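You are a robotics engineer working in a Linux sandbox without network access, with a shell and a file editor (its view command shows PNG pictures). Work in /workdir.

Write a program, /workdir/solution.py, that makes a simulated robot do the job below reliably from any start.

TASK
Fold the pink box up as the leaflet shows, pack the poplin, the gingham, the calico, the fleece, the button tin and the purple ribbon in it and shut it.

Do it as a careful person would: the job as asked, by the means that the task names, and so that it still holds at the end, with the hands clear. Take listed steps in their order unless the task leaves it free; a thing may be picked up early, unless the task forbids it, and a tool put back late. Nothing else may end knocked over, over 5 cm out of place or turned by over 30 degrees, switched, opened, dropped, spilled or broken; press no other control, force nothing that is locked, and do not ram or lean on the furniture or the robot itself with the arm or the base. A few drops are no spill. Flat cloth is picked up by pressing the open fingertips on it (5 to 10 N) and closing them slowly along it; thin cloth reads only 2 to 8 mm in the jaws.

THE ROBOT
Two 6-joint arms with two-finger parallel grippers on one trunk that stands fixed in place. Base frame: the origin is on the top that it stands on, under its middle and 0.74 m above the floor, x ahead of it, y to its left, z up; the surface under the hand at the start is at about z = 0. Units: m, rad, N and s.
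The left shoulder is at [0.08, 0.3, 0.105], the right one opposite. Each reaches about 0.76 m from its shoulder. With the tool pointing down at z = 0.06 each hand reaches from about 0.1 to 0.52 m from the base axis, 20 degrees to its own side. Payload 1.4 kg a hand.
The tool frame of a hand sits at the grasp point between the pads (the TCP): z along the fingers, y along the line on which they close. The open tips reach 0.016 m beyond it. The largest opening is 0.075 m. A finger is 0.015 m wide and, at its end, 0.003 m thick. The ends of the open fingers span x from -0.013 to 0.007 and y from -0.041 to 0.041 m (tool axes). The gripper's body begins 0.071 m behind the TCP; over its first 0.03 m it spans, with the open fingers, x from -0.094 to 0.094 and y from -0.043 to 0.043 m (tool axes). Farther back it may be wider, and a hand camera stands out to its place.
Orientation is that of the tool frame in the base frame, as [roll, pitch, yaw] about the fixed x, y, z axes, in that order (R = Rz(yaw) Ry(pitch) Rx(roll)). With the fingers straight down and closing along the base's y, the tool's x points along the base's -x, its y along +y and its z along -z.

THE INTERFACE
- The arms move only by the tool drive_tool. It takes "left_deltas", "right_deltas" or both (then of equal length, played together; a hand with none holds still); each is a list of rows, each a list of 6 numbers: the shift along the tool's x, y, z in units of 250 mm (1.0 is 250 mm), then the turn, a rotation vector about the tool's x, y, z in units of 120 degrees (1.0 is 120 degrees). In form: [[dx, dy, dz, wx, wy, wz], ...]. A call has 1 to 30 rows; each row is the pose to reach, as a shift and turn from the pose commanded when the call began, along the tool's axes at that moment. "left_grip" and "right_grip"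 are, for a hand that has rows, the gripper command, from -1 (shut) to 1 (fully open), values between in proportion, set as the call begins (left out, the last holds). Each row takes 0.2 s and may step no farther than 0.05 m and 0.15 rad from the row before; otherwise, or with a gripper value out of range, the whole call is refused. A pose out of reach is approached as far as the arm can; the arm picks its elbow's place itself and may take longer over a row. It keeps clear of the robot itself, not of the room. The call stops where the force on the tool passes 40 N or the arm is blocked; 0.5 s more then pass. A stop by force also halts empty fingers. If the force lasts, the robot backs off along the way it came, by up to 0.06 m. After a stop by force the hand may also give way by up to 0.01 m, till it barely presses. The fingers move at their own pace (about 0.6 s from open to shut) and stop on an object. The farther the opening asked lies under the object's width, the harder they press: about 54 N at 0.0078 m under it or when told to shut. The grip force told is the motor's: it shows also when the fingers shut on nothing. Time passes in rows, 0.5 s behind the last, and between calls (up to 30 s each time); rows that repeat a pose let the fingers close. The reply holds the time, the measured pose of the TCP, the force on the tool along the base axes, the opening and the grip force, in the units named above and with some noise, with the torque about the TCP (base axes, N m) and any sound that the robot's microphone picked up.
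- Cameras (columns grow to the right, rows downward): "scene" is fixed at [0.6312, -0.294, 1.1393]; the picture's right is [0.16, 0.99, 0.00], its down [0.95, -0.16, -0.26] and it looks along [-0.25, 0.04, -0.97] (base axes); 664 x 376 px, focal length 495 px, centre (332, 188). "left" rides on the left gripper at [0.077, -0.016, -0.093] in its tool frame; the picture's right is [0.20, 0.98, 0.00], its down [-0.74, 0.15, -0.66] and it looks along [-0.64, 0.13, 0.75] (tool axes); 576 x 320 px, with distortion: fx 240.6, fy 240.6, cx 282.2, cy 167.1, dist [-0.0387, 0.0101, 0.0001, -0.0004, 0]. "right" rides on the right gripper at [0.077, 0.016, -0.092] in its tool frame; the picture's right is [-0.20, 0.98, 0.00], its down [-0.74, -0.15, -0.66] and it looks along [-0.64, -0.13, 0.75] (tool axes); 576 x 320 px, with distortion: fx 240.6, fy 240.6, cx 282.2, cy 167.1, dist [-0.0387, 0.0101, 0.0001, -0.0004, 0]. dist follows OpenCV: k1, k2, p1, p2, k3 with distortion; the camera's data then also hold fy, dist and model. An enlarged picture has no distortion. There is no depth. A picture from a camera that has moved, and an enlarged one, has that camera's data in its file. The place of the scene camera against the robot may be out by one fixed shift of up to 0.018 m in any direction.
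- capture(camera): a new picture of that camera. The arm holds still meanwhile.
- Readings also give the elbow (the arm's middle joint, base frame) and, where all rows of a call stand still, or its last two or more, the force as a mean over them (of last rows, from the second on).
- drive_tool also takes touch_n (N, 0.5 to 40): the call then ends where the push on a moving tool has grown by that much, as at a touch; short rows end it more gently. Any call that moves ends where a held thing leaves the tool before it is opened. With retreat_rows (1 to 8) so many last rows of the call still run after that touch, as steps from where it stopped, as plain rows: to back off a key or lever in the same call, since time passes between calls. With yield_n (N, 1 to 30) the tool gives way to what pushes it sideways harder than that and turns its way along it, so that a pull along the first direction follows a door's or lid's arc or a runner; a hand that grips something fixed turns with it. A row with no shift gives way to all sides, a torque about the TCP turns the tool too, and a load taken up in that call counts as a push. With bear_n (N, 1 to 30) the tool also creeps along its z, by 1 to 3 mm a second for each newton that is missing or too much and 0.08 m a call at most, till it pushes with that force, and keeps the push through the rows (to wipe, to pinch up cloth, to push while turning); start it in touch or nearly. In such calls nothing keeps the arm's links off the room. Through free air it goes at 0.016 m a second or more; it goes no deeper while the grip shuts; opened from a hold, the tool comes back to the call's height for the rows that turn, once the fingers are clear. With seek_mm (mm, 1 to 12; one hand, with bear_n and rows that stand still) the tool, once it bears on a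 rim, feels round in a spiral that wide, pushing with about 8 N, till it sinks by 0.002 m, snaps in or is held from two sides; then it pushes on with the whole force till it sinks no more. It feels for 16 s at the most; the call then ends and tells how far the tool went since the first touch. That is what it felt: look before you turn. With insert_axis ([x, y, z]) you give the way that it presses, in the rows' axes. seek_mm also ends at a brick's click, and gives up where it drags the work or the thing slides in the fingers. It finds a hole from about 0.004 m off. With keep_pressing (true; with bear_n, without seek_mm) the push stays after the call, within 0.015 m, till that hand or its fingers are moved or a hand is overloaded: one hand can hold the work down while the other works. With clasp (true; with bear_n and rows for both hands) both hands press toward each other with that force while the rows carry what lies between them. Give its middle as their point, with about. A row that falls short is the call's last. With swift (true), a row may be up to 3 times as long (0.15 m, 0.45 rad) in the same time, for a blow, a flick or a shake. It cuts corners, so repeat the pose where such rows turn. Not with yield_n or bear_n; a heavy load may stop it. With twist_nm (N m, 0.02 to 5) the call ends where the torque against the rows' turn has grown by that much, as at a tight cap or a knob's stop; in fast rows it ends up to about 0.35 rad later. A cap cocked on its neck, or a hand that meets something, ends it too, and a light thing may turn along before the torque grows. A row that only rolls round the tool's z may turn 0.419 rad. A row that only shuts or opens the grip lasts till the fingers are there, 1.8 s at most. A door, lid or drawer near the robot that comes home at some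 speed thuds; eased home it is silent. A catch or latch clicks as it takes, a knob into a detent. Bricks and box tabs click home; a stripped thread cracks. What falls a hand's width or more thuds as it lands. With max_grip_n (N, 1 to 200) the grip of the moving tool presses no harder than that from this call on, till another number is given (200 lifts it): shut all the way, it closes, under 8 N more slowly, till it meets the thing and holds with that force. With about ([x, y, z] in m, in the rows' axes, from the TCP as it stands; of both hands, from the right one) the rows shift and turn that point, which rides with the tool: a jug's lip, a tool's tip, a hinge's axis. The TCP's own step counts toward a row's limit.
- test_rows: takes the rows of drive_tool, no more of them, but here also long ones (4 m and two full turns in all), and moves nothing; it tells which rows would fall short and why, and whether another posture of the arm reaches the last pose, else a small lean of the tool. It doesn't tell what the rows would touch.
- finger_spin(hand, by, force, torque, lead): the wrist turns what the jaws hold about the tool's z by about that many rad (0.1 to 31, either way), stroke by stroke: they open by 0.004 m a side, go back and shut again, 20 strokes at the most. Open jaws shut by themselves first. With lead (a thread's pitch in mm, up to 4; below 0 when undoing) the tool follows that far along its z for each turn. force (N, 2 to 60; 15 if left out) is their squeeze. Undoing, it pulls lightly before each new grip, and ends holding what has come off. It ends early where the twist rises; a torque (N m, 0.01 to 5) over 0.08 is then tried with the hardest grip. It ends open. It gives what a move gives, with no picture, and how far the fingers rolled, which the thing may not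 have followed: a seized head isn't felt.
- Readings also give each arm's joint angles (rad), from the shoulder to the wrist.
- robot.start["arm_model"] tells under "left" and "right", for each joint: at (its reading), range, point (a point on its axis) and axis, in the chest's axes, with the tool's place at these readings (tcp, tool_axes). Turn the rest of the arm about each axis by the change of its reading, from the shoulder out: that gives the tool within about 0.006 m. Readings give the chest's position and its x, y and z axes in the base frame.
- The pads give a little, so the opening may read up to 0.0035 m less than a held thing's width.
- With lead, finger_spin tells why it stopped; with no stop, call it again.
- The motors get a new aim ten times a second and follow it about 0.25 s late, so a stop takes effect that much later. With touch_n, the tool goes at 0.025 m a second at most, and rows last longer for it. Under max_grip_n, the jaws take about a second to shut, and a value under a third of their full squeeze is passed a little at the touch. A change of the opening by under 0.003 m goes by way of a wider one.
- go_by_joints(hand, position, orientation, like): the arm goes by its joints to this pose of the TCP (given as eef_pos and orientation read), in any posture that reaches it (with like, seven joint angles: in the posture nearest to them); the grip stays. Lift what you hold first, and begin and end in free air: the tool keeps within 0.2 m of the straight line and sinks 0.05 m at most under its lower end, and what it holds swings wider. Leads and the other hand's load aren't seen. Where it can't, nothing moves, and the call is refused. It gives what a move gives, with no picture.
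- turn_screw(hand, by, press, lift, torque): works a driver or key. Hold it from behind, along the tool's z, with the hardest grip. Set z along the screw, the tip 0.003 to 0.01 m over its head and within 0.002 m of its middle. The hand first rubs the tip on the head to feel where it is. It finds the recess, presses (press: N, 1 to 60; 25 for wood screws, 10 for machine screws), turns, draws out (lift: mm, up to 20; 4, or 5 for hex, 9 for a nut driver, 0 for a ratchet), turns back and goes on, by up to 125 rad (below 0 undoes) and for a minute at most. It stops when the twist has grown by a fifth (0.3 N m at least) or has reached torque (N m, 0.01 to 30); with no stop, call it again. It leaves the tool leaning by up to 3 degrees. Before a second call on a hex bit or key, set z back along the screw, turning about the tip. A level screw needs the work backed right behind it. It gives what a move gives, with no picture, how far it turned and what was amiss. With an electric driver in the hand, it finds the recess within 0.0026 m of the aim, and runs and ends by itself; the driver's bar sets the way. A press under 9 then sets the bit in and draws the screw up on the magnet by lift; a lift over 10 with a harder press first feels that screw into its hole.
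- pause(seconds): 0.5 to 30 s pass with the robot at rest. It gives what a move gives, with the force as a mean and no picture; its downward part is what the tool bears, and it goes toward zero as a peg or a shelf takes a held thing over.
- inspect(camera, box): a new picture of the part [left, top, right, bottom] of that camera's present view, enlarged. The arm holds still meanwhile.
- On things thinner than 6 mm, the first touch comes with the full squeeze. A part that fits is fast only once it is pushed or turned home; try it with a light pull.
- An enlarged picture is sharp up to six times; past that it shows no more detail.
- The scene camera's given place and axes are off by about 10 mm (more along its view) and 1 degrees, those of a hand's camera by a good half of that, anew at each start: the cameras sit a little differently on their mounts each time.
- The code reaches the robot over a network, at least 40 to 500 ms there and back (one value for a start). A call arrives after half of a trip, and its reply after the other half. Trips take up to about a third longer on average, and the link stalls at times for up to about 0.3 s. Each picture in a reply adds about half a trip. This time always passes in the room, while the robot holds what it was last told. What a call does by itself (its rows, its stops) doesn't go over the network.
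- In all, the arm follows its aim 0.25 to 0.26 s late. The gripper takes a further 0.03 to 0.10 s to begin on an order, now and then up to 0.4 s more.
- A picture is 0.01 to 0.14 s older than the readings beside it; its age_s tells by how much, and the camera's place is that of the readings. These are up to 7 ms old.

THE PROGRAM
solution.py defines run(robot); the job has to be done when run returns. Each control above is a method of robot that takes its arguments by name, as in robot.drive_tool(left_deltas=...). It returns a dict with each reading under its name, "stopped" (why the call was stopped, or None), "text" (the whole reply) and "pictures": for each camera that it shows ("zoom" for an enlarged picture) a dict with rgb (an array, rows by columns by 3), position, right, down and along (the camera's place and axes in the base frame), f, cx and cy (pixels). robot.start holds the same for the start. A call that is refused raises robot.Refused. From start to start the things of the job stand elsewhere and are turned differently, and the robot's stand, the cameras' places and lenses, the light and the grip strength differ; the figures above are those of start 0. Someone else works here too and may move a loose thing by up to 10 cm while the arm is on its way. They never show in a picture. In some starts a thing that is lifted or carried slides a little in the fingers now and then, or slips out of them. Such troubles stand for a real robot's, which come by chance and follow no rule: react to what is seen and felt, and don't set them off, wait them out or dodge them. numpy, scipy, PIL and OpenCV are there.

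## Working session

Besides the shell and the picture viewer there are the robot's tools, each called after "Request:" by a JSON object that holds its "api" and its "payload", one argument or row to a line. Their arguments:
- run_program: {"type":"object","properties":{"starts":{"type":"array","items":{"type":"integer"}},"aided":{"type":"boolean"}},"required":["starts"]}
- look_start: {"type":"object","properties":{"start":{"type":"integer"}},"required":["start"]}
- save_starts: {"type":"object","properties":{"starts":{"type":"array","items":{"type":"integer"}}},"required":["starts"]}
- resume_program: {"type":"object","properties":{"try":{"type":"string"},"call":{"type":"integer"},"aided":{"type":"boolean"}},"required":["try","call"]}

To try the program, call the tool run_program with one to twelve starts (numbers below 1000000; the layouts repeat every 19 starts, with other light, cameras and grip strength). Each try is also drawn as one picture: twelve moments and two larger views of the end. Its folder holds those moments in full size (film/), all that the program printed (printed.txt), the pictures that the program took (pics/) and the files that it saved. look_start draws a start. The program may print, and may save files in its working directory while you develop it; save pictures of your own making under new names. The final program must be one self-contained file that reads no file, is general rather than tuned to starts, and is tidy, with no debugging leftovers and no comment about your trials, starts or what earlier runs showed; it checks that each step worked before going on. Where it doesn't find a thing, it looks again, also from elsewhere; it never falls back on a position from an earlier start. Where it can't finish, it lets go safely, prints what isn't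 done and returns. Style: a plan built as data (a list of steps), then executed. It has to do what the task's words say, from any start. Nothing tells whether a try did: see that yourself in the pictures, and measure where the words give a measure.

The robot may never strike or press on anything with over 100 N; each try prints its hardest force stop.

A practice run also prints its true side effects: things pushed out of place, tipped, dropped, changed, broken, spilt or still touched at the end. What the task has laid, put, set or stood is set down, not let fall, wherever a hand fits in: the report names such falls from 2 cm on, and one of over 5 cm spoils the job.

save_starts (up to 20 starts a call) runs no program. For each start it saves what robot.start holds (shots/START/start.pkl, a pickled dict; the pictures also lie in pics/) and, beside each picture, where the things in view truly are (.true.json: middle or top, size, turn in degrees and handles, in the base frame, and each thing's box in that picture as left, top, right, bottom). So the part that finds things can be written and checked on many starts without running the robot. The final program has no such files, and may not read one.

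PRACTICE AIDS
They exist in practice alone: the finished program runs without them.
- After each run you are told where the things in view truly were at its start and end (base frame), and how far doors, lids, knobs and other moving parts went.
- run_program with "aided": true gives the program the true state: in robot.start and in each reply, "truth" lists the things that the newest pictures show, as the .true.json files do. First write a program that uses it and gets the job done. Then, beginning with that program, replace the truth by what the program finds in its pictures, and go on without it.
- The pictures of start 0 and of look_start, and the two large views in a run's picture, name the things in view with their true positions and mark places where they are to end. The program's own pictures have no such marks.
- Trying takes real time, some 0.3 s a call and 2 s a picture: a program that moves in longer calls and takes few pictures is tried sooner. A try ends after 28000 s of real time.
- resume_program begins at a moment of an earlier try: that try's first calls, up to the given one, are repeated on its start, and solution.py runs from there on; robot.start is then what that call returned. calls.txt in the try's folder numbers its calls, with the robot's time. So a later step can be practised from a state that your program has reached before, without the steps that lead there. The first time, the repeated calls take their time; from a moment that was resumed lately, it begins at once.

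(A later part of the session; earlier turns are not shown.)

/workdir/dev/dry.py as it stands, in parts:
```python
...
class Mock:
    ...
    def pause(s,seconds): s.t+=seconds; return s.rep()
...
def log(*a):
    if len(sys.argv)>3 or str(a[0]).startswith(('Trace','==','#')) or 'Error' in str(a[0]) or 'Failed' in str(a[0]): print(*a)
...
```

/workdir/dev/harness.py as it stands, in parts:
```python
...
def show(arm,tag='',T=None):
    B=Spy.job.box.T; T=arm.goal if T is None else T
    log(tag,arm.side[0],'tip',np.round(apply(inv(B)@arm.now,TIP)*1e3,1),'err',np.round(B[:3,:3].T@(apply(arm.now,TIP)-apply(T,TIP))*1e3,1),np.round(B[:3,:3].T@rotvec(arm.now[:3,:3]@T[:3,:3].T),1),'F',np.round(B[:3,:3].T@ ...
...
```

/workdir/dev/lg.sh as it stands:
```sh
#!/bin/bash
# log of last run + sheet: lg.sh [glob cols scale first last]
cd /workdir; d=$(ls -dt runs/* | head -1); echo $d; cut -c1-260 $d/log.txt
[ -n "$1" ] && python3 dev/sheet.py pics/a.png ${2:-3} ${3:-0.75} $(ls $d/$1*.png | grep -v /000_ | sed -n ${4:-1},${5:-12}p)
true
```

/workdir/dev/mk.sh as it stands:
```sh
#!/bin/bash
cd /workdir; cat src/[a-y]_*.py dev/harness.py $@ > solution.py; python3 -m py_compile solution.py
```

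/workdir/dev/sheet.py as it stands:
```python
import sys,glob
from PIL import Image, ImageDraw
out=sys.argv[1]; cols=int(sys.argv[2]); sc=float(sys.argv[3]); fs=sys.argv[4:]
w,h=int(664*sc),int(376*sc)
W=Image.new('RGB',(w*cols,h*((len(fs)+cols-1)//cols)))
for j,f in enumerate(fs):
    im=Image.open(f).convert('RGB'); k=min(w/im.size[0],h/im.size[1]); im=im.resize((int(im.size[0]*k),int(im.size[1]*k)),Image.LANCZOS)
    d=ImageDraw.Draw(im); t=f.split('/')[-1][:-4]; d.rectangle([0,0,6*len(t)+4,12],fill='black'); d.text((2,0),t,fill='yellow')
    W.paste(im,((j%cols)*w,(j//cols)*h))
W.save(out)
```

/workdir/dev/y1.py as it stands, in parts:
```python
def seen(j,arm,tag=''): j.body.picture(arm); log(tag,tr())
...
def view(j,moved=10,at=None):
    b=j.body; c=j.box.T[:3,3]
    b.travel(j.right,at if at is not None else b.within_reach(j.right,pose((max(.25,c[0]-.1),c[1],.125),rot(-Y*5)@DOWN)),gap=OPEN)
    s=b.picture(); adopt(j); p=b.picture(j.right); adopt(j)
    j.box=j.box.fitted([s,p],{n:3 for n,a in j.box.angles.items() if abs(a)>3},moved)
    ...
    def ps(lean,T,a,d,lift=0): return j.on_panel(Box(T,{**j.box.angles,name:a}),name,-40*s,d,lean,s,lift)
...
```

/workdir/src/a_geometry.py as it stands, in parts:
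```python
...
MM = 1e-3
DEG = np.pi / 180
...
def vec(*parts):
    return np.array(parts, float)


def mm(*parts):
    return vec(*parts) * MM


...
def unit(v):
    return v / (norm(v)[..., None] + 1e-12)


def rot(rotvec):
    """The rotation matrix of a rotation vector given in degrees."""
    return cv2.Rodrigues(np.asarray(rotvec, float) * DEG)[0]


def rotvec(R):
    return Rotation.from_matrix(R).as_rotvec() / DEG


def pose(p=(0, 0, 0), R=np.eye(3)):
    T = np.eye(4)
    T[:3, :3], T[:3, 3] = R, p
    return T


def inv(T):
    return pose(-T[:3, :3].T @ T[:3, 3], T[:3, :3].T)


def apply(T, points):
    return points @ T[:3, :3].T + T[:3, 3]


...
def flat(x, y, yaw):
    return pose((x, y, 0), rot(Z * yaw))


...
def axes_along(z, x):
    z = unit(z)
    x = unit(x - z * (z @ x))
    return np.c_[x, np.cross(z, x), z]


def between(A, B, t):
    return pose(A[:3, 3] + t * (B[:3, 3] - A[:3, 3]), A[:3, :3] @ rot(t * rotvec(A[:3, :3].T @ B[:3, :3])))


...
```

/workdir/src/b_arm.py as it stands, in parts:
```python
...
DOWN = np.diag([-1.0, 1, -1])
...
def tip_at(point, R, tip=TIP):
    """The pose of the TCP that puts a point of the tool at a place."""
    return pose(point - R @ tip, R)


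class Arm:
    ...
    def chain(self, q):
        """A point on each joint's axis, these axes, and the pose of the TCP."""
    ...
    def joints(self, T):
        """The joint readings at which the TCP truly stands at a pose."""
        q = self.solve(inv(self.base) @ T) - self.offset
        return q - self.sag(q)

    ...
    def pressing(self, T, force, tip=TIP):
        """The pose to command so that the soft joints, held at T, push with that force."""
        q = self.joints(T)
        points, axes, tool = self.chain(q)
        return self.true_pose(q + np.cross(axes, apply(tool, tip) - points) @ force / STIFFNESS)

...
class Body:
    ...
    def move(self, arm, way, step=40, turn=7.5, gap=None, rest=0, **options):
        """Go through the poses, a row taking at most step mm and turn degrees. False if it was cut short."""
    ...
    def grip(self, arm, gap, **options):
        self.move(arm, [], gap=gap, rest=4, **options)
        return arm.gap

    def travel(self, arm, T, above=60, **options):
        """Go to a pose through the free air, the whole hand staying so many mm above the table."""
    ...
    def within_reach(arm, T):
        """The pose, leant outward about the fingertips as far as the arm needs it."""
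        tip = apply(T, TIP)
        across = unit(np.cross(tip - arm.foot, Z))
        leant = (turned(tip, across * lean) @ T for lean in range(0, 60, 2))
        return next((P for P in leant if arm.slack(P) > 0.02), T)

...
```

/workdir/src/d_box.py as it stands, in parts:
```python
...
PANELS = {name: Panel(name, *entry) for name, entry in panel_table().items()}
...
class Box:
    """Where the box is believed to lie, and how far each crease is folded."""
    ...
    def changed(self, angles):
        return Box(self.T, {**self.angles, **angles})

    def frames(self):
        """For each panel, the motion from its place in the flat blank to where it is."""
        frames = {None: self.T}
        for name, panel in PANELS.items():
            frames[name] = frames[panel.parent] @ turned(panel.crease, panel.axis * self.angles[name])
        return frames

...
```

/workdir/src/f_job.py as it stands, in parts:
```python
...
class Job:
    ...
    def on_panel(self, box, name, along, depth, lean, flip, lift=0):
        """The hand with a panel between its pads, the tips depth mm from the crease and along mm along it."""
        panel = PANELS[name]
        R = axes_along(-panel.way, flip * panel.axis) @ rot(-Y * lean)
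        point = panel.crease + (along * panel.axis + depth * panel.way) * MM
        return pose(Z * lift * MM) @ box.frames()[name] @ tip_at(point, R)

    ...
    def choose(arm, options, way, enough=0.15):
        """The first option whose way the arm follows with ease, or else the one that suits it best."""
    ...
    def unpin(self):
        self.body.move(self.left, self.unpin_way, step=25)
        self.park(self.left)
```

```bash
cd /workdir && cat src/e_calibrate.py; cat dev/x1.py; ls pics shots/15 shots/15/pics
```

```text
# ---------------------------------------------------------------- finding the blank, calibrating the arms

MAP_CORNER, MAP_SIZE, MAP_CELL = vec(-0.25, -0.95), np.array([300, 400]), 4 * MM
FINGER_APEX = mm((6.4, 39.3, 15.5), (6.4, -39.3, 15.5))


def find_blank(scene):
    """The flat blank's pose in the scene camera's picture, and the share of it that shows."""
    evidence = scene.from_above(1.0 * scene.pink - 2.0 * scene.green, MAP_CORNER, MAP_SIZE, MAP_CELL)
    half, middle = 62, mm(0, 60, 0)
    best = (-np.inf, None)
    for yaw in range(0, 360, 2):
        shape = np.zeros((2 * half + 1,) * 2, np.float32)
        for panel in PANELS.values():
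            corners = ((panel.outline - middle) @ rot(Z * yaw).T)[:, :2] / MAP_CELL + half
            cv2.fillPoly(shape, [np.int32(16 * corners)], 1, shift=4)
        _, score, _, cell = cv2.minMaxLoc(cv2.matchTemplate(evidence, shape / shape.sum(), cv2.TM_CCORR))
        if score > best[0]:
            best = (score, flat(*(MAP_CORNER + (vec(*cell) + half) * MAP_CELL), yaw) @ pose(-middle))
    return best[1], best[0]


def calibration_poses(arm, T, count):
    """Safe and very different postures from which the hand's camera sees most of the flat blank."""
    rim = apply(T, np.vstack([panel.outline for panel in PANELS.values()]))
    postures = []
    for x, y, z, yaw, roll, lean in itertools.product(
            (0.27, 0.35, 0.43), rim[:, 1].mean() + vec(-0.16, -0.08, 0, 0.08, 0.16, 0.24), (0.09, 0.14),
            range(-175, 126, 25), (-40, -20, 0, 20, 40), (-40, -20, 0, 25)):
        P = pose((x, y, z), rot(Z * yaw) @ rot(-Y * lean) @ rot(X * roll) @ DOWN)
        local = apply(inv(P @ arm.mount), rim)
        u, v = (local[:, :2] / np.maximum(local[:, 2:], 1e-3)).T
        hull = apply(P, HAND_HULL)
        shown = np.mean((abs(u) < 1.1) & (v > -0.65) & (v < 0.3))
        if shown > 0.35 and (hull.min(0) > (0.19, -0.65, 0.055)).all() and arm.slack(P) > 0.08:
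            postures.append((-shown, *arm.joints(P)))
    if len(postures) < count:
        raise Failed("the blank cannot be looked at from enough sides")
    postures = np.array(sorted(postures))[:8 * count, 1:]
    chosen = [postures[norm(postures - postures.mean(0)).argmax()]]
    while len(chosen) < count:
        chosen.append(postures[norm(postures[:, None] - chosen).min(1).argmax()])
    tour = [arm.joints(arm.goal)]
    while chosen:
        tour.append(chosen.pop(norm(chosen - tour[-1]).argmin()))
    return [arm.true_pose(q) for q in tour[1:]]


def roughly_placed(pictures, T):
    """The blank's pose, shifted to where one hand's pictures agree with it best."""
    for size in (20, 7):
        T = max((pose(size * mm(a, b, 0)) @ T for a in range(-2, 3) for b in range(-2, 3)),
                key=lambda P: Box(P).agreement(pictures))
    return T


def camera_over_blank(picture, T):
    """The camera's pose in the flat blank's frame, and a matrix that weighs errors of that pose."""
    blank = Box(np.eye(4))
    guess = inv(T) @ picture.camera

    def agreement(camera):
        picture.camera = camera
        return blank.agreement([picture])

    for size in (3, 1):
        guess = max((guess @ pose(R=rot(size * vec(a, b, 0))) for a in range(-2, 3) for b in range(-2, 3)), key=agreement)
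    picture.camera = guess
    for reach in (20, 14, 10, 6, 4, 4):
        _, points, planes = blank.outline_matches(picture, reach)
        if len(points) < 70:
            return None
        local = apply(inv(picture.camera), points)
        fit = least_squares(lambda x: (apply(inv(pose(x[:3] * MM, rot(x[3:]))), local) * planes).sum(1),
                            np.zeros(6), loss="cauchy", f_scale=reach / 5)
        picture.camera = picture.camera @ pose(fit.x[:3] * MM, rot(fit.x[3:]))
    if np.mean(abs(fit.fun) < 0.7) < 0.8:
        return None
    spread = 0.25 * np.linalg.inv(fit.jac.T @ fit.jac + 1e-6 * np.eye(6)) + np.diag([0.4 ** 2] * 3 + [0.12 ** 2] * 3)
    return picture.camera, np.linalg.cholesky(np.linalg.inv(spread)).T


def scene_camera(picture, T):
    """The scene camera's pose, corrected so that it sees the flat blank where the hands found it."""
    blank = Box(find_blank(picture)[0]).fitted([picture], {}, 5)
    given = picture.camera = T @ inv(blank.T) @ picture.camera
    _, points, planes = Box(T).outline_matches(picture, 4)
    moved = lambda x: pose(x[:3] * MM) @ turned(T[:3, 3], x[3:]) @ given
    misfit = lambda x: np.r_[(apply(inv(moved(x)), points) * planes).sum(1), x / vec(10, 10, 30, 1, 1, 1)]
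    return moved(least_squares(misfit, np.zeros(6), loss="cauchy", f_scale=0.5).x)


def finger_apexes(pictures, mount):
    """The pixels of the two open fingertips, which stand still in all pictures of a hand's camera."""
    light = np.exp(np.percentile([picture.light for picture in pictures], 70, axis=0))
    local = apply(inv(mount), FINGER_APEX)
    apexes = []
    for u, v in np.int32(pictures[0].centre + pictures[0].f * local[:, :2] / local[:, 2:]):
        patch = cv2.resize(light[v - 40:v + 50, u - 45:u + 45], None, fx=4, fy=4, interpolation=cv2.INTER_CUBIC)
        labels = cv2.connectedComponents(np.uint8(patch < (np.percentile(patch, 3) + np.median(patch)) / 2))[1]
        rows, columns = np.nonzero(labels == np.bincount(labels[labels > 0]).argmax())
        apexes.append(vec(u - 45, v - 40) + vec(columns[rows < rows.min() + 12].mean(), rows.min()) / 4 - 0.375)
    return np.array(apexes)


def fit_arm(arm, pictures, T):
    """Fit the arm's base, joint offsets and camera mount to its pictures of the flat blank, lying at T."""
    apexes = finger_apexes(pictures, arm.mount)
    rough = roughly_placed(pictures, T)
    sights = [(picture.joints + arm.sag(picture.joints), camera_over_blank(picture, rough)) for picture in pictures]
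    sights = [(q, inv(T @ found[0]), found[1]) for q, found in sights if found]
    if len(sights) < 0.6 * len(pictures):
        raise Failed(f"the {arm.side} camera does not find the blank")
    spread = vec(30, 30, 8, 0.5, 1.5, 3, 0.01, 0.7, 0.7, 3, 3, 3, 8, 8, 8, 0.5, 0.5, 0.5)

    def unpack(x):
        return (pose(x[:3] * MM) @ turned(T[:3, 3], x[3:6]), x[6:12] * DEG,
                pose(x[12:15] * MM) @ arm.mount @ pose(R=rot(x[15:])))

    def misfit(x):
        base, offset, mount = unpack(x)
        errors = [(weight, seen @ base @ arm.chain(q + offset)[2] @ mount) for q, seen, weight in sights]
        local = apply(inv(mount), FINGER_APEX)
        tips = pictures[0].centre + pictures[0].f * local[:, :2] / local[:, 2:] - apexes
        return np.concatenate([weight @ np.r_[E[:3, 3] / MM, rotvec(E[:3, :3])] for weight, E in errors]
                              + [tips.ravel() / 0.6, x / spread])

    fit = least_squares(misfit, np.zeros(18), x_scale=spread)
    fit = least_squares(misfit, fit.x, x_scale=spread, loss="cauchy", f_scale=2.5)
    if np.mean(abs(fit.fun) < 3) < 0.85:
        raise Failed(f"the {arm.side} camera's pictures of the blank disagree")
    arm.base, arm.offset, arm.mount = unpack(fit.x)
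    arm.goal = arm.true_pose(arm.solve(arm.command))
    return fit


def drag(j,target,F=10,step=20,k0=.5,lean=5,pt=mm(0,50,0)):
    arm=j.right; b=j.body; A=flat(*j.box.T[:2,3],yaw_of(j.box.T)); d=wrap(yaw_of(target)-yaw_of(A))
    u=unit(apply(target,pt)-apply(A,pt))
    def ps(t,z,f,k=0,e=0):
        p=apply(A,pt)*(1-t)+apply(target,pt)*t+e
        return arm.pressing(tip_at(p+Z*z*MM,rot(Z*d*(t-.5))@rot(-Y*lean)@DOWN),-Z*f+u*f*k)
    b.travel(arm,ps(0,25,0),above=25,gap=OPEN)
    b.move(arm,[ps(0,3,0),ps(0,3,F/2),ps(0,3,F)]+[ps(t,3,F,k0) for t in np.linspace(0,1,5)],step=step,rest=1); show(arm,'dragged',ps(1,3,0))
    tip=apply(arm.now,TIP)
    b.move(arm,[ps(1,3,0),ps(1,50,0)]); 
    j.box=Box(find_blank(b.picture())[0]); j.look(None,moved=5)
    log(F,step,k0,lean,'tip moved',1e3*(tip-apply(A,pt)),'blank',1e3*(apply(j.box.T,pt)-apply(A,pt)),d,wrap(yaw_of(j.box.T)-yaw_of(A)))
def lk(j):
    j.body.travel(j.right,pose((.3,-.32,.12),rot(-Y*5)@DOWN)); j.look(j.right,moved=5)
def hold(j,name,angle,along,depth,lean,dz=0,flip=1):
    p=PANELS[name]; F=j.box.changed({name:angle}).frames()[name]
    R=axes_along(-p.way,flip*p.axis)@rot(-Y*lean)
    return pose(Z*dz*MM)@F@tip_at(p.crease+(along*p.axis+depth*p.way)*MM,R)
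def side(j,name):
    arm=j.right; b=j.body; s=PANELS[name].axis[1]
    ps=lambda a,d,dz=0: hold(j,name,a,-40*s,d,35,dz,s)
    log([round(arm.slack(ps(a,12)),2) for a in (40,60,90,120,145)],arm.slack(ps(40,55)))
    b.travel(arm,ps(40,28,30),above=20)
    b.move(arm,[ps(40,28),ps(40,6)],step=15,rest=1); show(arm,'in'); b.picture(arm)
    b.move(arm,[ps(40,12,1)],gap=0,rest=4); show(arm,'shut'); b.picture(arm)
    a0=40
    for a in (40,60,90,110,130,145):
        b.move(arm,[ps(x,12,1) for x in np.linspace(a0,a,6)],rest=2); show(arm,a)
        b.grip(arm,OPEN); b.picture(arm); log('  open',tr())
        if a<145: b.grip(arm,0)
        a0=a
    b.move(arm,[ps(130,20),ps(110,70)]); log(tr())
    b.robot.pause(seconds=30); b.picture(); log('  30s',tr())
PLAN=[(Job.calibrate,),(drag,flat(.45,-.32,90),16),(drag,flat(.35,-.32,90),10),(drag,flat(.45,-.32,90),10,7),(drag,flat(.45,-.42,90),10),(drag,flat(.43,-.36,130),10),(drag,flat(.45,-.32,90),10,20,.5,25),(drag,flat(.527,-.32,90),12,10,.6,25),(drag,flat(.53,-.32,90),12,10,.6),(lk,),(side,'left side')]
pics:
a.png
b.png
leaf.png
sheet0.png
sheet12.png
sheet18.png
sheet6.png

shots/15:
pics
start.pkl

shots/15/pics:
000_left.json
000_left.png
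000_left.true.json
000_right.json
000_right.png
000_right.true.json
000_scene.json
000_scene.png
000_scene.true.json
```

```bash
cd /workdir && dev/lg.sh pics/ 3 0.75; tail -5 runs/023_start15/calls.txt | cut -c1-200
```

```text
runs/023_start15
resumed 018_start15/state_188.8_0.3003.pkl 188.8
# lean 36
shut r tip [-108.9  -39.5   17. ] err [4.1 0.5 4.9] [ 0.1 -1.   0.1] F [2.5 2.5 0.4] gap 2.1 T[[0.536, -0.306, 0.003] 92.0 1] LS38
over r tip [-95.   88.8  17.4] err [ 2.  -6.7  5.4] [-2.1 -1.2  0.5] F [0.8 0.8 4.3] gap 2.3 T[[0.413, -0.332, 0.002] 89.0 0] LS140 LFE-6 LBE-6
 fit 134 E[[ 536.88 -328.95    0.08] 90.7 329] LS85 | T[[0.536, -0.329, 0.002] 90.0 1] LS83
== done 10 side call 135 t 228.9
# lean 28
shut r tip [108.9 -39.6  18.1] err [-4.1  0.4  5.9] [-0.   1.2 -0. ] F [-1.8  1.9  0.7] gap 2.1 T[[0.53, -0.342, 0.004] 89.0 2] RS37 BW-2
over r tip [85.  79.5 17.6] err [-3.7 -6.3  5.8] [-1.5  1.6 -0.5] F [0.4 0.5 1.7] gap 2.3 T[[0.416, -0.325, 0.002] 91.0 0] LS83 RS140 RFE-5 RBE-5
 fit 147 E[[ 413.46 -331.67    0.17] 90.0 331] LS86 RS86 | T[[0.411, -0.33, 0.002] 90.0 0] LS83 RS82
== done 11 side call 148 t 267.0
NOTE 150 left hand out of reach, approached as far as the arm can: row 23 (row 23: the arm would meet the other arm; short by 0.015 m and 0.035 rad)
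Trace travel:raise Failed(f"the {arm.side} arm was stopped on its way") < pin:self.body.travel(arm, way[0], gap=0) < ears:j.pin(pin); show(j.left,'pin') 
 <run_path>.Failed: the left arm was stopped on its way
146 265.5 s pause
147 265.6 s capture
148 267.0 s pause
149 269.6 s drive_tool
150 275.3 s drive_tool
```

View /workdir/runs/023_start15/film.png

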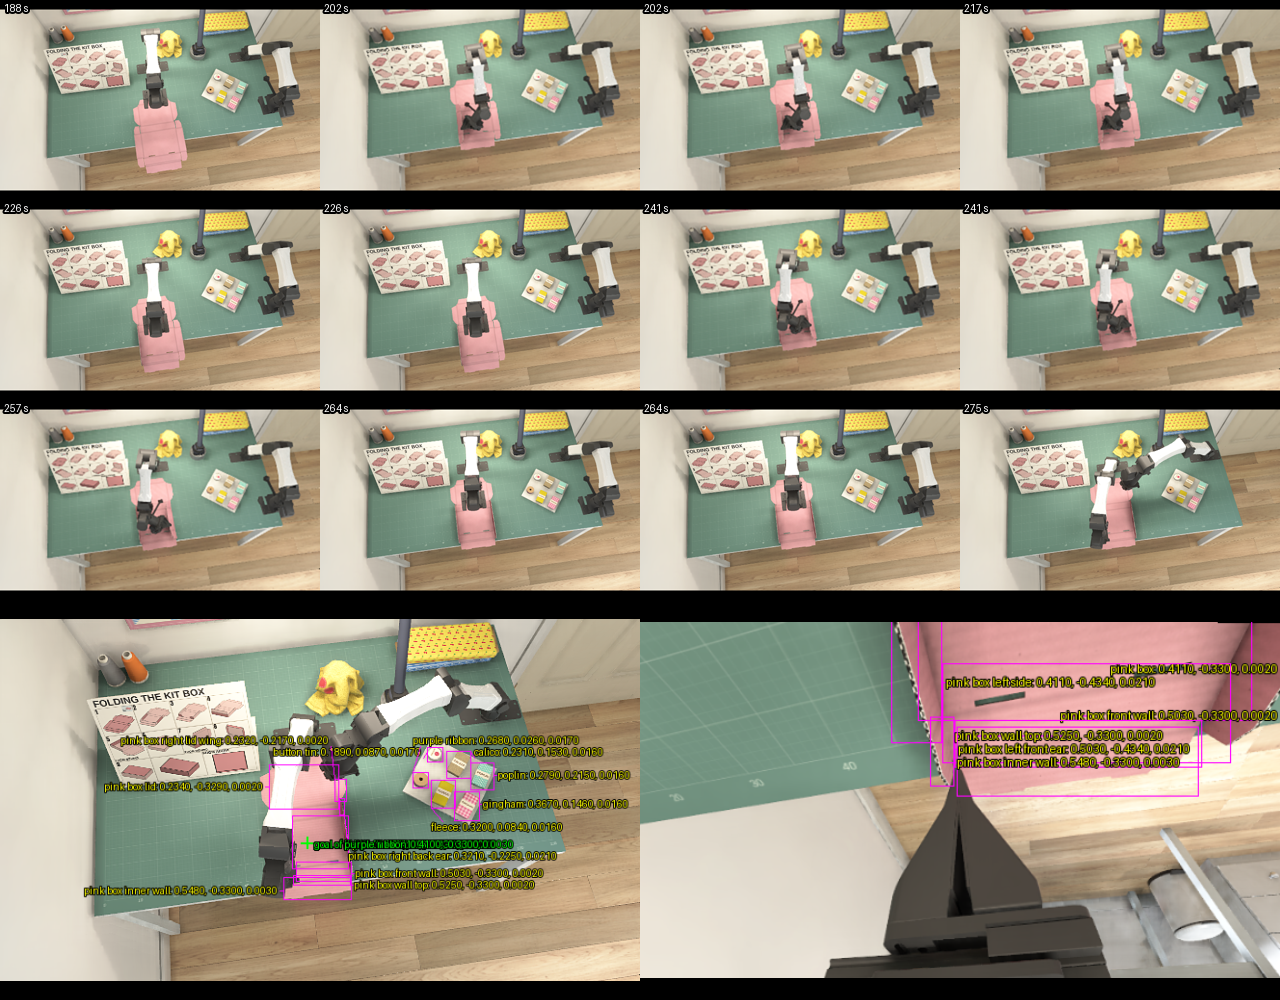

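View /workdir/pics/leaf.png

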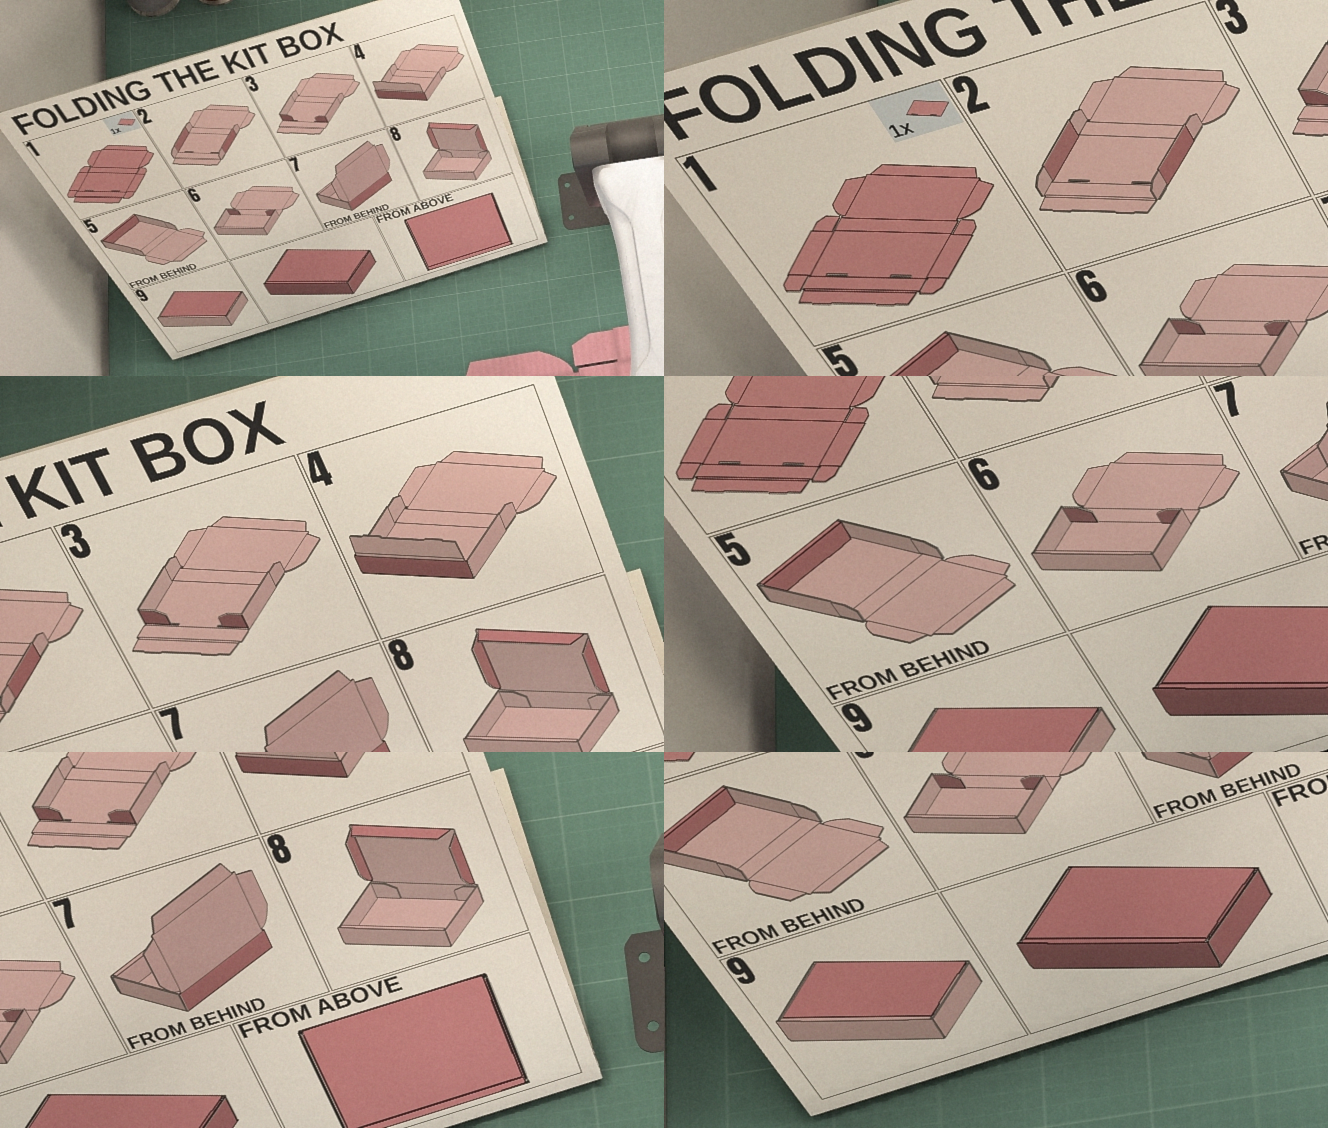

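```bash
cd /workdir && cat > dev/y2.py <<'EOF'
def carry(j,name,along,stops,depth=16):
    arm=j.right; b=j.body; A=j.box.T; a0=j.box.angles[name]
    path=[A]
    for S in stops: path+=[between(path[-1],S,t) for t in np.linspace(0,1,5)[1:]]
    def ways(o):
        l,f=o; ps=lambda T,d,lift=0,a=a0: j.on_panel(Box(T,{**j.box.angles,name:a}),name,along,d,l,f,lift)
        return [ps(A,60),ps(A,depth)],[ps(T,depth,5) for T in path]+[ps(path[-1],depth)],[ps(path[-1],60)]
    o=j.choose(arm,[(l,f) for l in (0,10,-10,20,-20) for f in (1,-1)],lambda o:sum(ways(o),[])); w=ways(o); log('# carry',o)
    b.travel(arm,w[0][0],gap=30); b.move(arm,w[0],step=20); b.grip(arm,0); show(arm,'shut')
    b.move(arm,w[1],step=25,turn=6,rest=1); b.grip(arm,30); b.move(arm,w[2])
    j.box=Box(path[-1],j.box.angles); view(j)
def probe(j,arm,Ts,tag=''):
    if not hasattr(j.body.robot.r,'test_rows'): return
    ds=[inv(arm.command)@arm.chain(arm.joints(T))[2] for T in Ts]
    r=j.body.robot.test_rows(**{arm.side+'_deltas':[np.r_[T[:3,3]/.25,rotvec(T[:3,:3])/120].tolist() for T in ds]})
    log('probe',tag,r['text'][:600],list(r))
def pin2(j,point,force=6,spin=90):
    arm,point=j.left,apply(j.box.T,point); out=unit((point-arm.foot)*vec(1,1,0))
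    at=lambda lean,z: tip_at(point+Z*z*MM,axes_along(out*np.tan(lean*DEG)-Z,-out)@rot(Z*spin))
    way=lambda lean:[at(lean,50),at(lean,15)]+[arm.pressing(at(lean,0),-Z*f) for f in (0,force/2,force)]
    l=j.choose(arm,range(34,56,2),way); way=way(l); log('# pin lean',l)
    j.body.travel(arm,way[0],gap=0); j.body.move(arm,way[1:],step=20,rest=1); j.unpin_way=way[::-1]
def ears(j,end,pin,top=155,F=2):
    arm=j.right; b=j.body
    b.travel(arm,b.within_reach(arm,pose((.35,-.45,.1),DOWN)),gap=0)
    pin2(j,pin); show(j.left,'pin')
    for sd in ('left','right'):
        name=f'{sd} {end} ear'; P=PANELS[name]
        Fr=lambda a:j.box.changed({name:a}).frames()[name]
        pt=lambda a,off=6:apply(Fr(a),P.crease+P.way*.030-Z*off*MM)
        def way(o):
            R=rot(X*o[1])@rot(Z*o[0])@DOWN
            return [tip_at(p,R) for p in (pt(0,22)+Z*.04,pt(0,22))]+[arm.pressing(tip_at(pt(a),R),Fr(a)[:3,2]*F*min(1,a/90)) for a in np.linspace(0,top,12)]+[tip_at(p,R) for p in (pt(top-30),pt(top-50),pt(top-60)+Z*.04)]
        o=j.choose(arm,[(90,10),(80,10),(70,0)],way); way=way(o); log('# opt',o)
        probe(j,arm,way,name)
        b.travel(arm,way[0]); b.move(arm,way[1:8],step=12,rest=1); show(arm,'half',tip_at(pt(top*5/11),way[0][:3,:3])); seen(j,arm)
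        b.move(arm,way[8:-3],step=12,rest=3); show(arm,'pushed',tip_at(pt(top),way[0][:3,:3])); seen(j,arm); seen(j,j.left)
        b.move(arm,way[-3:],step=15); seen(j,arm,'free'); j.box.angles[name]=75
    j.unpin(); view(j)
PLAN=[None]*12+[(carry,'right side',-40,[flat(.48,-.33,100),flat(.46,-.35,150),flat(.35,-.36,180)]),(ears,'front',mm(0,-135,3))]
EOF
dev/mk.sh dev/y1.py dev/y2.py && python3 dev/dry.py 023 148
```

```text
# carry (0, -1)
== done 12 carry call 159 t 286.3
# pin lean 34
# opt (90, 10)
# opt (90, 10)
== done 13 ears call 195 t 342.5
```

Request:
{"api": "resume_program", "payload": {
  "try": "023_start15",
  "call": 148,
  "aided": true
}}

```text
start 15: the program ran to its end; ended at 319 s after 30 calls; force stops 0; side effects: kit box inner is still touched; picture: runs/024_start15/film.png
truly, at the start (base frame, m): pink box middle [0.313, -0.298, 0.002], turned 84.0 degrees; poplin middle [0.279, 0.215, 0.016], turned -35.0 degrees; gingham middle [0.367, 0.146, 0.016], turned -40.0 degrees; calico middle [0.231, 0.153, 0.016], turned -41.0 degrees; fleece middle [0.32, 0.084, 0.016], turned -36.0 degrees; button tin middle [0.189, 0.087, 0.017], turned -38.0 degrees; purple ribbon middle [0.268, 0.026, 0.017], turned -38.0 degrees; pink box front wall middle [0.404, -0.308, 0.002], turned to -0.0 degrees (shut 90.0, open 0.0); pink box wall top middle [0.426, -0.311, 0.002], turned to -0.0 degrees (shut 90.0, open 0.0); pink box inner wall middle [0.448, -0.313, 0.002], turned to 0.0 degrees (shut 90.0, open 0.0); pink box right front ear middle [0.418, -0.188, 0.002], turned to 0.0 degrees (shut 90.0, open 0.0); pink box left front ear middle [0.391, -0.429, 0.002], turned to 0.0 degrees (shut 90.0, open 0.0); pink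 box right side middle [0.326, -0.178, 0.002], turned to 0.0 degrees (shut 90.0, open 0.0); pink box left side middle [0.299, -0.418, 0.002], turned to 0.0 degrees (shut 90.0, open 0.0); pink box back wall middle [0.222, -0.288, 0.002], turned to -0.0 degrees (shut 90.0, open 0.0); pink box right back ear middle [0.236, -0.168, 0.002], turned to 0.0 degrees (shut 90.0, open 0.0)
truly, at the end (base frame, m): pink box middle [0.334, -0.363, 0.002], turned 175.0 degrees; poplin middle [0.279, 0.215, 0.016], turned -35.0 degrees; pink box inside top [0.334, -0.365, 0.003], turned 175.0 degrees; gingham middle [0.367, 0.146, 0.016], turned -40.0 degrees; calico middle [0.231, 0.153, 0.016], turned -41.0 degrees; fleece middle [0.32, 0.084, 0.016], turned -36.0 degrees; button tin middle [0.189, 0.087, 0.017], turned -38.0 degrees; purple ribbon middle [0.268, 0.026, 0.017], turned -38.0 degrees; pink box inner wall middle [0.347, -0.227, 0.002], turned to 0.2 degrees (shut 90.0, open 0.0); pink box wall top middle [0.344, -0.249, 0.002], turned to 0.2 degrees (shut 90.0, open 0.0); pink box front wall middle [0.342, -0.272, 0.002], turned to -0.4 degrees (shut 90.0, open 0.0); pink box left front ear middle [0.444, -0.281, 0.021], turned to 3.3 degrees (shut 90.0, open 0.0); pink box right front ear middle [0.239, -0.261, 0.021], turned to -1.0 degrees (shut 90.0, open 0.0); pink box left side middle [0.437, -0.373, 0.021], turned to 84.3 degrees (shut 90.0, open 0.0); pink box right side middle [0.231, -0.353, 0.021], turned to 83.8 degrees (shut 90.0, open 0.0); pink box back wall middle [0.325, -0.454, 0.002], turned to 0.1 degrees (shut 90.0, open 0.0)
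truly, parts that move: pink box front wall turns from 90 (shut) to 0 (open) degrees: -0 at the start, -1.7 to 1.3 on the way, -0.4 at the end; pink box wall top turns from 90 (shut) to 0 (open) degrees: -0 at the start, -0 to 0.5 on the way, 0.2 at the end; pink box inner wall turns from 90 (shut) to 0 (open) degrees: 0 at the start, 0 to 0.9 on the way, 0.2 at the end; pink box right front ear turns from 90 (shut) to 0 (open) degrees: 0 at the start, -10.3 to 1.2 on the way, -1 at the end; pink box left front ear turns from 90 (shut) to 0 (open) degrees: 0 at the start, -11.2 to 15.1 on the way, 3.3 at the end; pink box right side turns from 90 (shut) to 0 (open) degrees: 0 at the start, 0 to 140.9 on the way, 83.8 at the end; pink box left side turns from 90 (shut) to 0 (open) degrees: 0 at the start, 0 to 141.3 on the way, 84.3 at the end; pink box back wall turns from 90 (shut) to 0 (open) degrees: -0 at the start, -1.6 to 0.5 on the way, 0.1 at the end
```

```bash
cd /workdir && dev/lg.sh pics/ 3 0.75
```

```text
runs/024_start15
resumed 023_start15/state_267.0_0.3121.pkl 267.0
# carry (0, -1)
shut r tip [102.9  40.6  18. ] err [0.3 0.6 0.5] [-0.1  0.1 -0.2] F [-0.1 -0.8  0.7] gap 2.1 T[[0.411, -0.33, 0.002] 90.0 0] RS86
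 fit 158 E[[ 352.34 -360.65   -0.  ] -179.9 475] LS85~2 RS85~2 | T[[0.351, -0.36, 0.002] 180.0 0] RS84
== done 12 carry call 159 t 287.8
# pin lean 34
pin l tip [   2.5 -136.1    0.7] err [-14.8  28.8  45. ] [ 7.9  4.7 -0. ] F [-0.3 -0.5  6.6] gap 0.0 T[[0.351, -0.359, 0.002] 180.0 0]
# opt (90, 10)
probe left front ear every row is in reach ['stopped', 'text', 'every row is in reach', 'truth', 'pictures']
half r tip [-88.  -83.5  24.7] err [-10.9   0.4   0.5] [0.3 1.9 0.4] F [-2.5 -0.5  0.6] gap 0.0 T[[0.342, -0.362, 0.002] 177.0 0] LS103 RS84 LFE15 FW-2
 T[[0.342, -0.362, 0.002] 177.0 0] LS103 LFE15 FW-2
pushed r tip [-100.6  -41.2   27.2] err [-15.3   2.3   3.6] [ 0.7  3.4 -0.4] F [ 1.1 -0.4 -0.3] gap 0.0 T[[0.335, -0.363, 0.002] 174.0 0] LS84 LFE3
 T[[0.335, -0.363, 0.002] 174.0 0] LS84 LFE3
 T[[0.335, -0.363, 0.002] 174.0 0] LS84 LFE3
free T[[0.335, -0.363, 0.002] 174.0 0] LS84 RS84 LFE3
# opt (90, 10)
probe right front ear right hand would fall short: row 1, 2, 3, 4, 5, 6, 7, 8, 9, 10, 11, 12, 13, 14, 15, 16, 17 (row 1: the arm would meet the other arm; short by 0.127 m and 0.0 rad; no clear posture reaches the last pose from here; it does with the tool tur
NOTE 178 right hand out of reach, approached as far as the arm can: row 5 (row 5: the arm would meet the other arm; short by 0.017 m and 0.0 rad)
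Trace travel:raise Failed(f"the {arm.side} arm was stopped on its way") < ears:b.travel(arm,way[0]); b.move(arm,way[1:8],step=12,rest=1); show(arm,'h 
 <run_path>.Failed: the right arm was stopped on its way
```

View /workdir/pics/a.png

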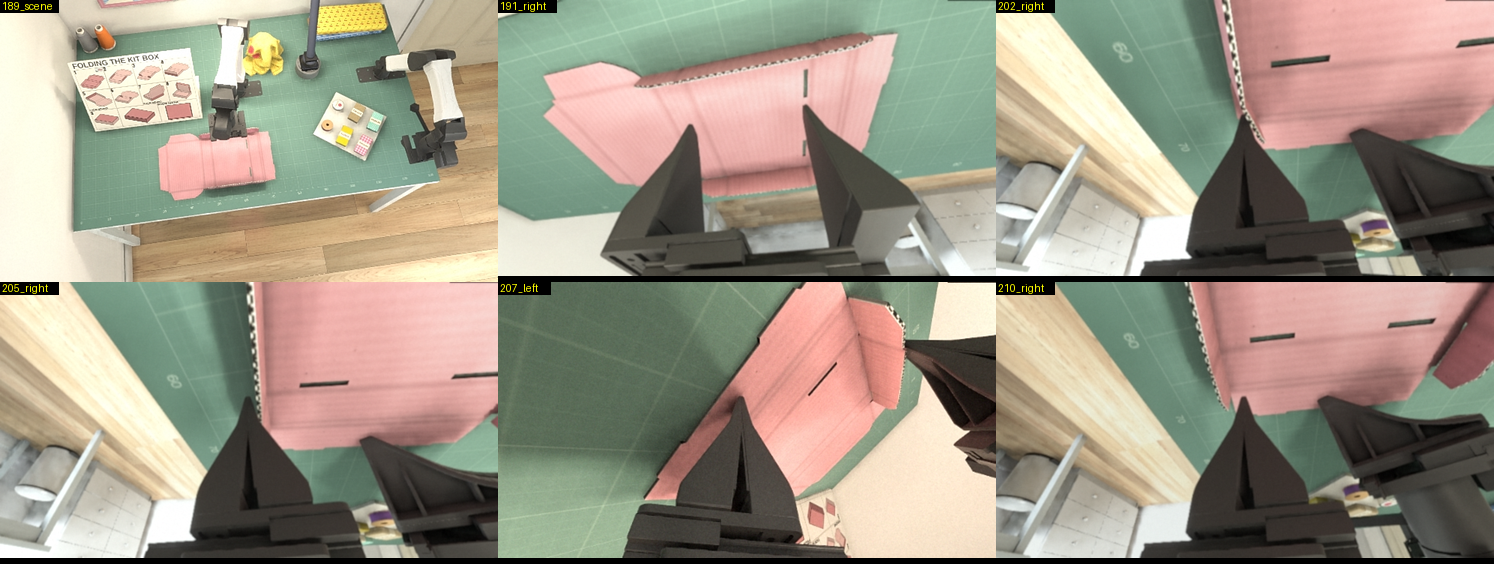

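```bash
cd /workdir && cat > dev/y3.py <<'EOF'
def on_ear(box,name,flip,lean,up,out=37):
    """tips `up` mm from the side's crease, flip=1: tool +x toward the ear's crease"""
    P=PANELS[name]; S=PANELS[P.parent]
    R=axes_along(-S.way-P.way*np.tan(lean*DEG),-flip*P.way)
    return box.frames()[name]@tip_at(vec(S.crease[0],P.crease[1],P.crease[2])+(S.way*up+P.way*out)*MM,R)
def ear(j,name,top=150,sa=90,hold=5):
    arm=j.right; b=j.body; sd=PANELS[name].parent; s0=j.box.angles[sd]; a0=j.box.angles[name]
    def ways(o):
        ps=lambda a,s,up: on_ear(j.box.changed({name:a,sd:s}),name,*o,up)
        return [ps(a0,s0,55),ps(a0,s0,15)],[ps(a,sa,15) for a in np.linspace(a0,top,13)],[ps(a,s0,15) for a in np.linspace(top,80,7)[1:]],[ps(80,s0,55)]
    o=j.choose(arm,[(1,0),(-1,15),(-1,10),(-1,0)],lambda o:sum(ways(o),[]),.08); w=ways(o); log('# ear',o)
    b.travel(arm,w[0][0],gap=24,above=45); b.move(arm,w[0],step=20); b.grip(arm,0); show(arm,'shut')
    for i in range(0,12,3): b.move(arm,w[1][i:i+4],turn=7,rest=1); show(arm,'turn')
    seen(j,arm); b.robot.pause(seconds=hold)
    b.move(arm,w[2],rest=1); show(arm,'back'); b.grip(arm,24); b.move(arm,w[3]); seen(j,arm,'free')
    j.box.angles[name]=78; view(j,20)
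PLAN=[None]*13+[(ear,'right front ear'),(ear,'left front ear',150,105)]
EOF
dev/mk.sh dev/y1.py dev/y2.py dev/y3.py && python3 dev/dry.py 024 159
```

```text
# ear (1, 0)
== done 13 ear call 179 t 319.7
# ear (-1, 15)
== done 14 ear call 199 t 353.2
```

Request:
{"api": "resume_program", "payload": {
  "try": "024_start15",
  "call": 159,
  "aided": true
}}

```text
start 15: the program ran to its end; ended at 360 s after 40 calls; force stops 0; side effects: none; picture: runs/025_start15/film.png
truly, at the start (base frame, m): pink box middle [0.313, -0.298, 0.002], turned 84.0 degrees; poplin middle [0.279, 0.215, 0.016], turned -35.0 degrees; gingham middle [0.367, 0.146, 0.016], turned -40.0 degrees; calico middle [0.231, 0.153, 0.016], turned -41.0 degrees; fleece middle [0.32, 0.084, 0.016], turned -36.0 degrees; button tin middle [0.189, 0.087, 0.017], turned -38.0 degrees; purple ribbon middle [0.268, 0.026, 0.017], turned -38.0 degrees; pink box front wall middle [0.404, -0.308, 0.002], turned to -0.0 degrees (shut 90.0, open 0.0); pink box wall top middle [0.426, -0.311, 0.002], turned to -0.0 degrees (shut 90.0, open 0.0); pink box inner wall middle [0.448, -0.313, 0.002], turned to 0.0 degrees (shut 90.0, open 0.0); pink box right front ear middle [0.418, -0.188, 0.002], turned to 0.0 degrees (shut 90.0, open 0.0); pink box left front ear middle [0.391, -0.429, 0.002], turned to 0.0 degrees (shut 90.0, open 0.0); pink box right side middle [0.326, -0.178, 0.002], turned to 0.0 degrees (shut 90.0, open 0.0); pink box left side middle [0.299, -0.418, 0.002], turned to 0.0 degrees (shut 90.0, open 0.0); pink box back wall middle [0.222, -0.288, 0.002], turned to -0.0 degrees (shut 90.0, open 0.0); pink box right back ear middle [0.236, -0.168, 0.002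], turned to 0.0 degrees (shut 90.0, open 0.0)
truly, at the end (base frame, m): poplin middle [0.279, 0.215, 0.016], turned -35.0 degrees; gingham middle [0.367, 0.146, 0.016], turned -40.0 degrees; calico middle [0.231, 0.153, 0.016], turned -41.0 degrees; fleece middle [0.32, 0.084, 0.016], turned -36.0 degrees; button tin middle [0.189, 0.087, 0.017], turned -38.0 degrees; purple ribbon middle [0.268, 0.026, 0.017], turned -38.0 degrees; goods board middle [0.276, 0.119, 0.004], turned -38.0 degrees; leaflet middle [0.067, -0.662, 0.133], turned 90.0 degrees; yellow t-shirt middle [-0.083, -0.174, 0.034], its own corners (two of the hem, then the upper outer ends) [[0.013, -0.142, 0.003], [-0.079, -0.139, 0.001], [-0.152, -0.102, 0.004], [-0.049, -0.269, 0.001]], the middle of its top edge [-0.178, -0.215, 0.011], 23% lying open
truly, parts that move: pink box front wall turns from 90 (shut) to 0 (open) degrees: -0 at the start, -1.1 to 4.1 on the way, 1.1 at the end; pink box wall top turns from 90 (shut) to 0 (open) degrees: -0 at the start, -0 to 7.8 on the way, 1.3 at the end; pink box inner wall turns from 90 (shut) to 0 (open) degrees: 0 at the start, 0 to 8.5 on the way, 1.4 at the end; pink box right front ear turns from 90 (shut) to 0 (open) degrees: 0 at the start, -1.2 to 136.7 on the way, 69.1 at the end; pink box left front ear turns from 90 (shut) to 0 (open) degrees: 0 at the start, -60.8 to 11.1 on the way, -60.8 at the end; pink box right side turns from 90 (shut) to 0 (open) degrees: 0 at the start, 0 to 89.7 on the way, 84.1 at the end; pink box left side turns from 90 (shut) to 0 (open) degrees: 0 at the start, 0 to 105.6 on the way, 91.5 at the end; pink box back wall turns from 90 (shut) to 0 (open) degrees: -0 at the start, -1 to 0.6 on the way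, -1 at the end
```

```bash
cd /workdir && dev/lg.sh pics/ 3 0.75
```

```text
runs/025_start15
resumed 024_start15/state_287.8_0.2501.pkl 287.8
# ear (1, 0)
shut r tip [ 103.5 -105.2   15.1] err [ 0.1 -0.  -1.3] [-0.1 -0.  -0.1] F [ 0.2 -0.1  0. ] gap 2.1 T[[0.351, -0.36, 0.002] 180.0 0] RS85
turn r tip [ 79.  -98.8  15.9] err [-0.4 -0.9 -0.6] [-0.1  0.3  0.4] F [ 0.2 -0.1  0.1] gap 2.1 T[[0.339, -0.374, 0.002] 170.0 0] RS90 RFE26
turn r tip [ 63.9 -78.9  16.6] err [-1.9 -0.8  0.1] [-0.1  0.4  0.6] F [ 0.1 -0.2 -0.6] gap 2.1 T[[0.336, -0.378, 0.002] 167.0 0] RS90 RFE61
turn r tip [ 64.4 -54.2  16.1] err [-2.8  0.  -0.4] [0.1 0.2 0.5] F [-0.7  0.   0. ] gap 2.1 T[[0.336, -0.378, 0.002] 167.0 0] RS90 RFE99
turn r tip [ 80.5 -35.8  17.5] err [-2.5  0.3  1. ] [-0.   0.1  0.7] F [-0.5  0.1 -0.8] gap 2.1 T[[0.336, -0.378, 0.003] 167.0 0] LS82 RS90 RFE137
 T[[0.336, -0.378, 0.003] 167.0 0] LS82 RS90 RFE137
back r tip [ 67.8 -73.9  19.3] err [ 1.4  0.7 -0.1] [ 0.  -0.1 -0.5] F [-0.3  0.   0. ] gap 2.1 T[[0.333, -0.378, 0.002] 168.0 1] LS82 RS86 RFE69
free T[[0.333, -0.378, 0.002] 168.0 0] RS84 RFE69
 fit 178 E[[ 334.59 -379.68   -0.1 ] 168.7 452] LS85~2 RS85~2 RFE69~3 | T[[0.333, -0.378, 0.002] 168.0 0] LS82 RS84 RFE69
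== done 13 ear call 179 t 323.1
# ear (-1, 15)
shut r tip [-102.6 -105.7   16.4] err [ 0.4 -0.5 -0. ] [-0.1 -0.  -0.1] F [-0.2  0.1  0.4] gap 2.1 T[[0.333, -0.378, 0.002] 168.0 0] LS84 RFE69
turn r tip [ -85.4 -104.5   16.2] err [-9.6 -6.9  6. ] [-1.5  2.1 -0.7] F [-1.  -0.3  1.5] gap 2.1 T[[0.379, -0.418, 0.016] -165.0 7] LS106 RS84 LFE8 RFE69 WT3 IW5
turn r tip [-74.6 -87.1  17.3] err [-11.5  -9.3  10.6] [-2.2  2.7 -0. ] F [-0.8 -0.3  3.4] gap 2.1 T[[0.453, -0.444, 0.032] -127.0 15] LS100 RS84 LFE9 RFE69 WT7 IW8
turn r tip [-74.4 -62.5  17.4] err [-9.8 -8.4 10.3] [-1.7  2.5  0.3] F [ 1.5 -1.4  3.5] gap 2.1 T[[0.527, -0.422, 0.035] -89.0 18] LS88 LFE10 RFE69 FW2 WT8 IW8
turn r tip [-81.1 -38.3  16.1] err [-1.3 -2.2  4.9] [-0.1  0.7  0. ] F [ 1.4 -0.1  1.5] gap 2.1 T[[0.566, -0.365, 0.019] -52.0 11] LS78 LFE11 RFE69 FW4 WT4 IW3
 T[[0.566, -0.365, 0.019] -51.0 11] LS78 LFE11 RFE69 FW4 WT4 IW3
back r tip [-69.7 -75.7  24.1] err [-3.  -1.   4.2] [-0.3  1.1  0.4] F [2.3 0.4 0.6] gap 2.1 T[[0.568, -0.366, 0.0] -50.0 3] LS92 LFE-61 RFE69
NOTE 191 heard: thud, thud
free T[[0.972, -0.522, -0.701] -109.0 180]
 fit 198 E[[ 343.6  -398.04   -0.1 ] 169.8 8] LS85~3 RS85~3 LFE78~3 RFE69~3 | 
== done 14 ear call 199 t 360.3
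```

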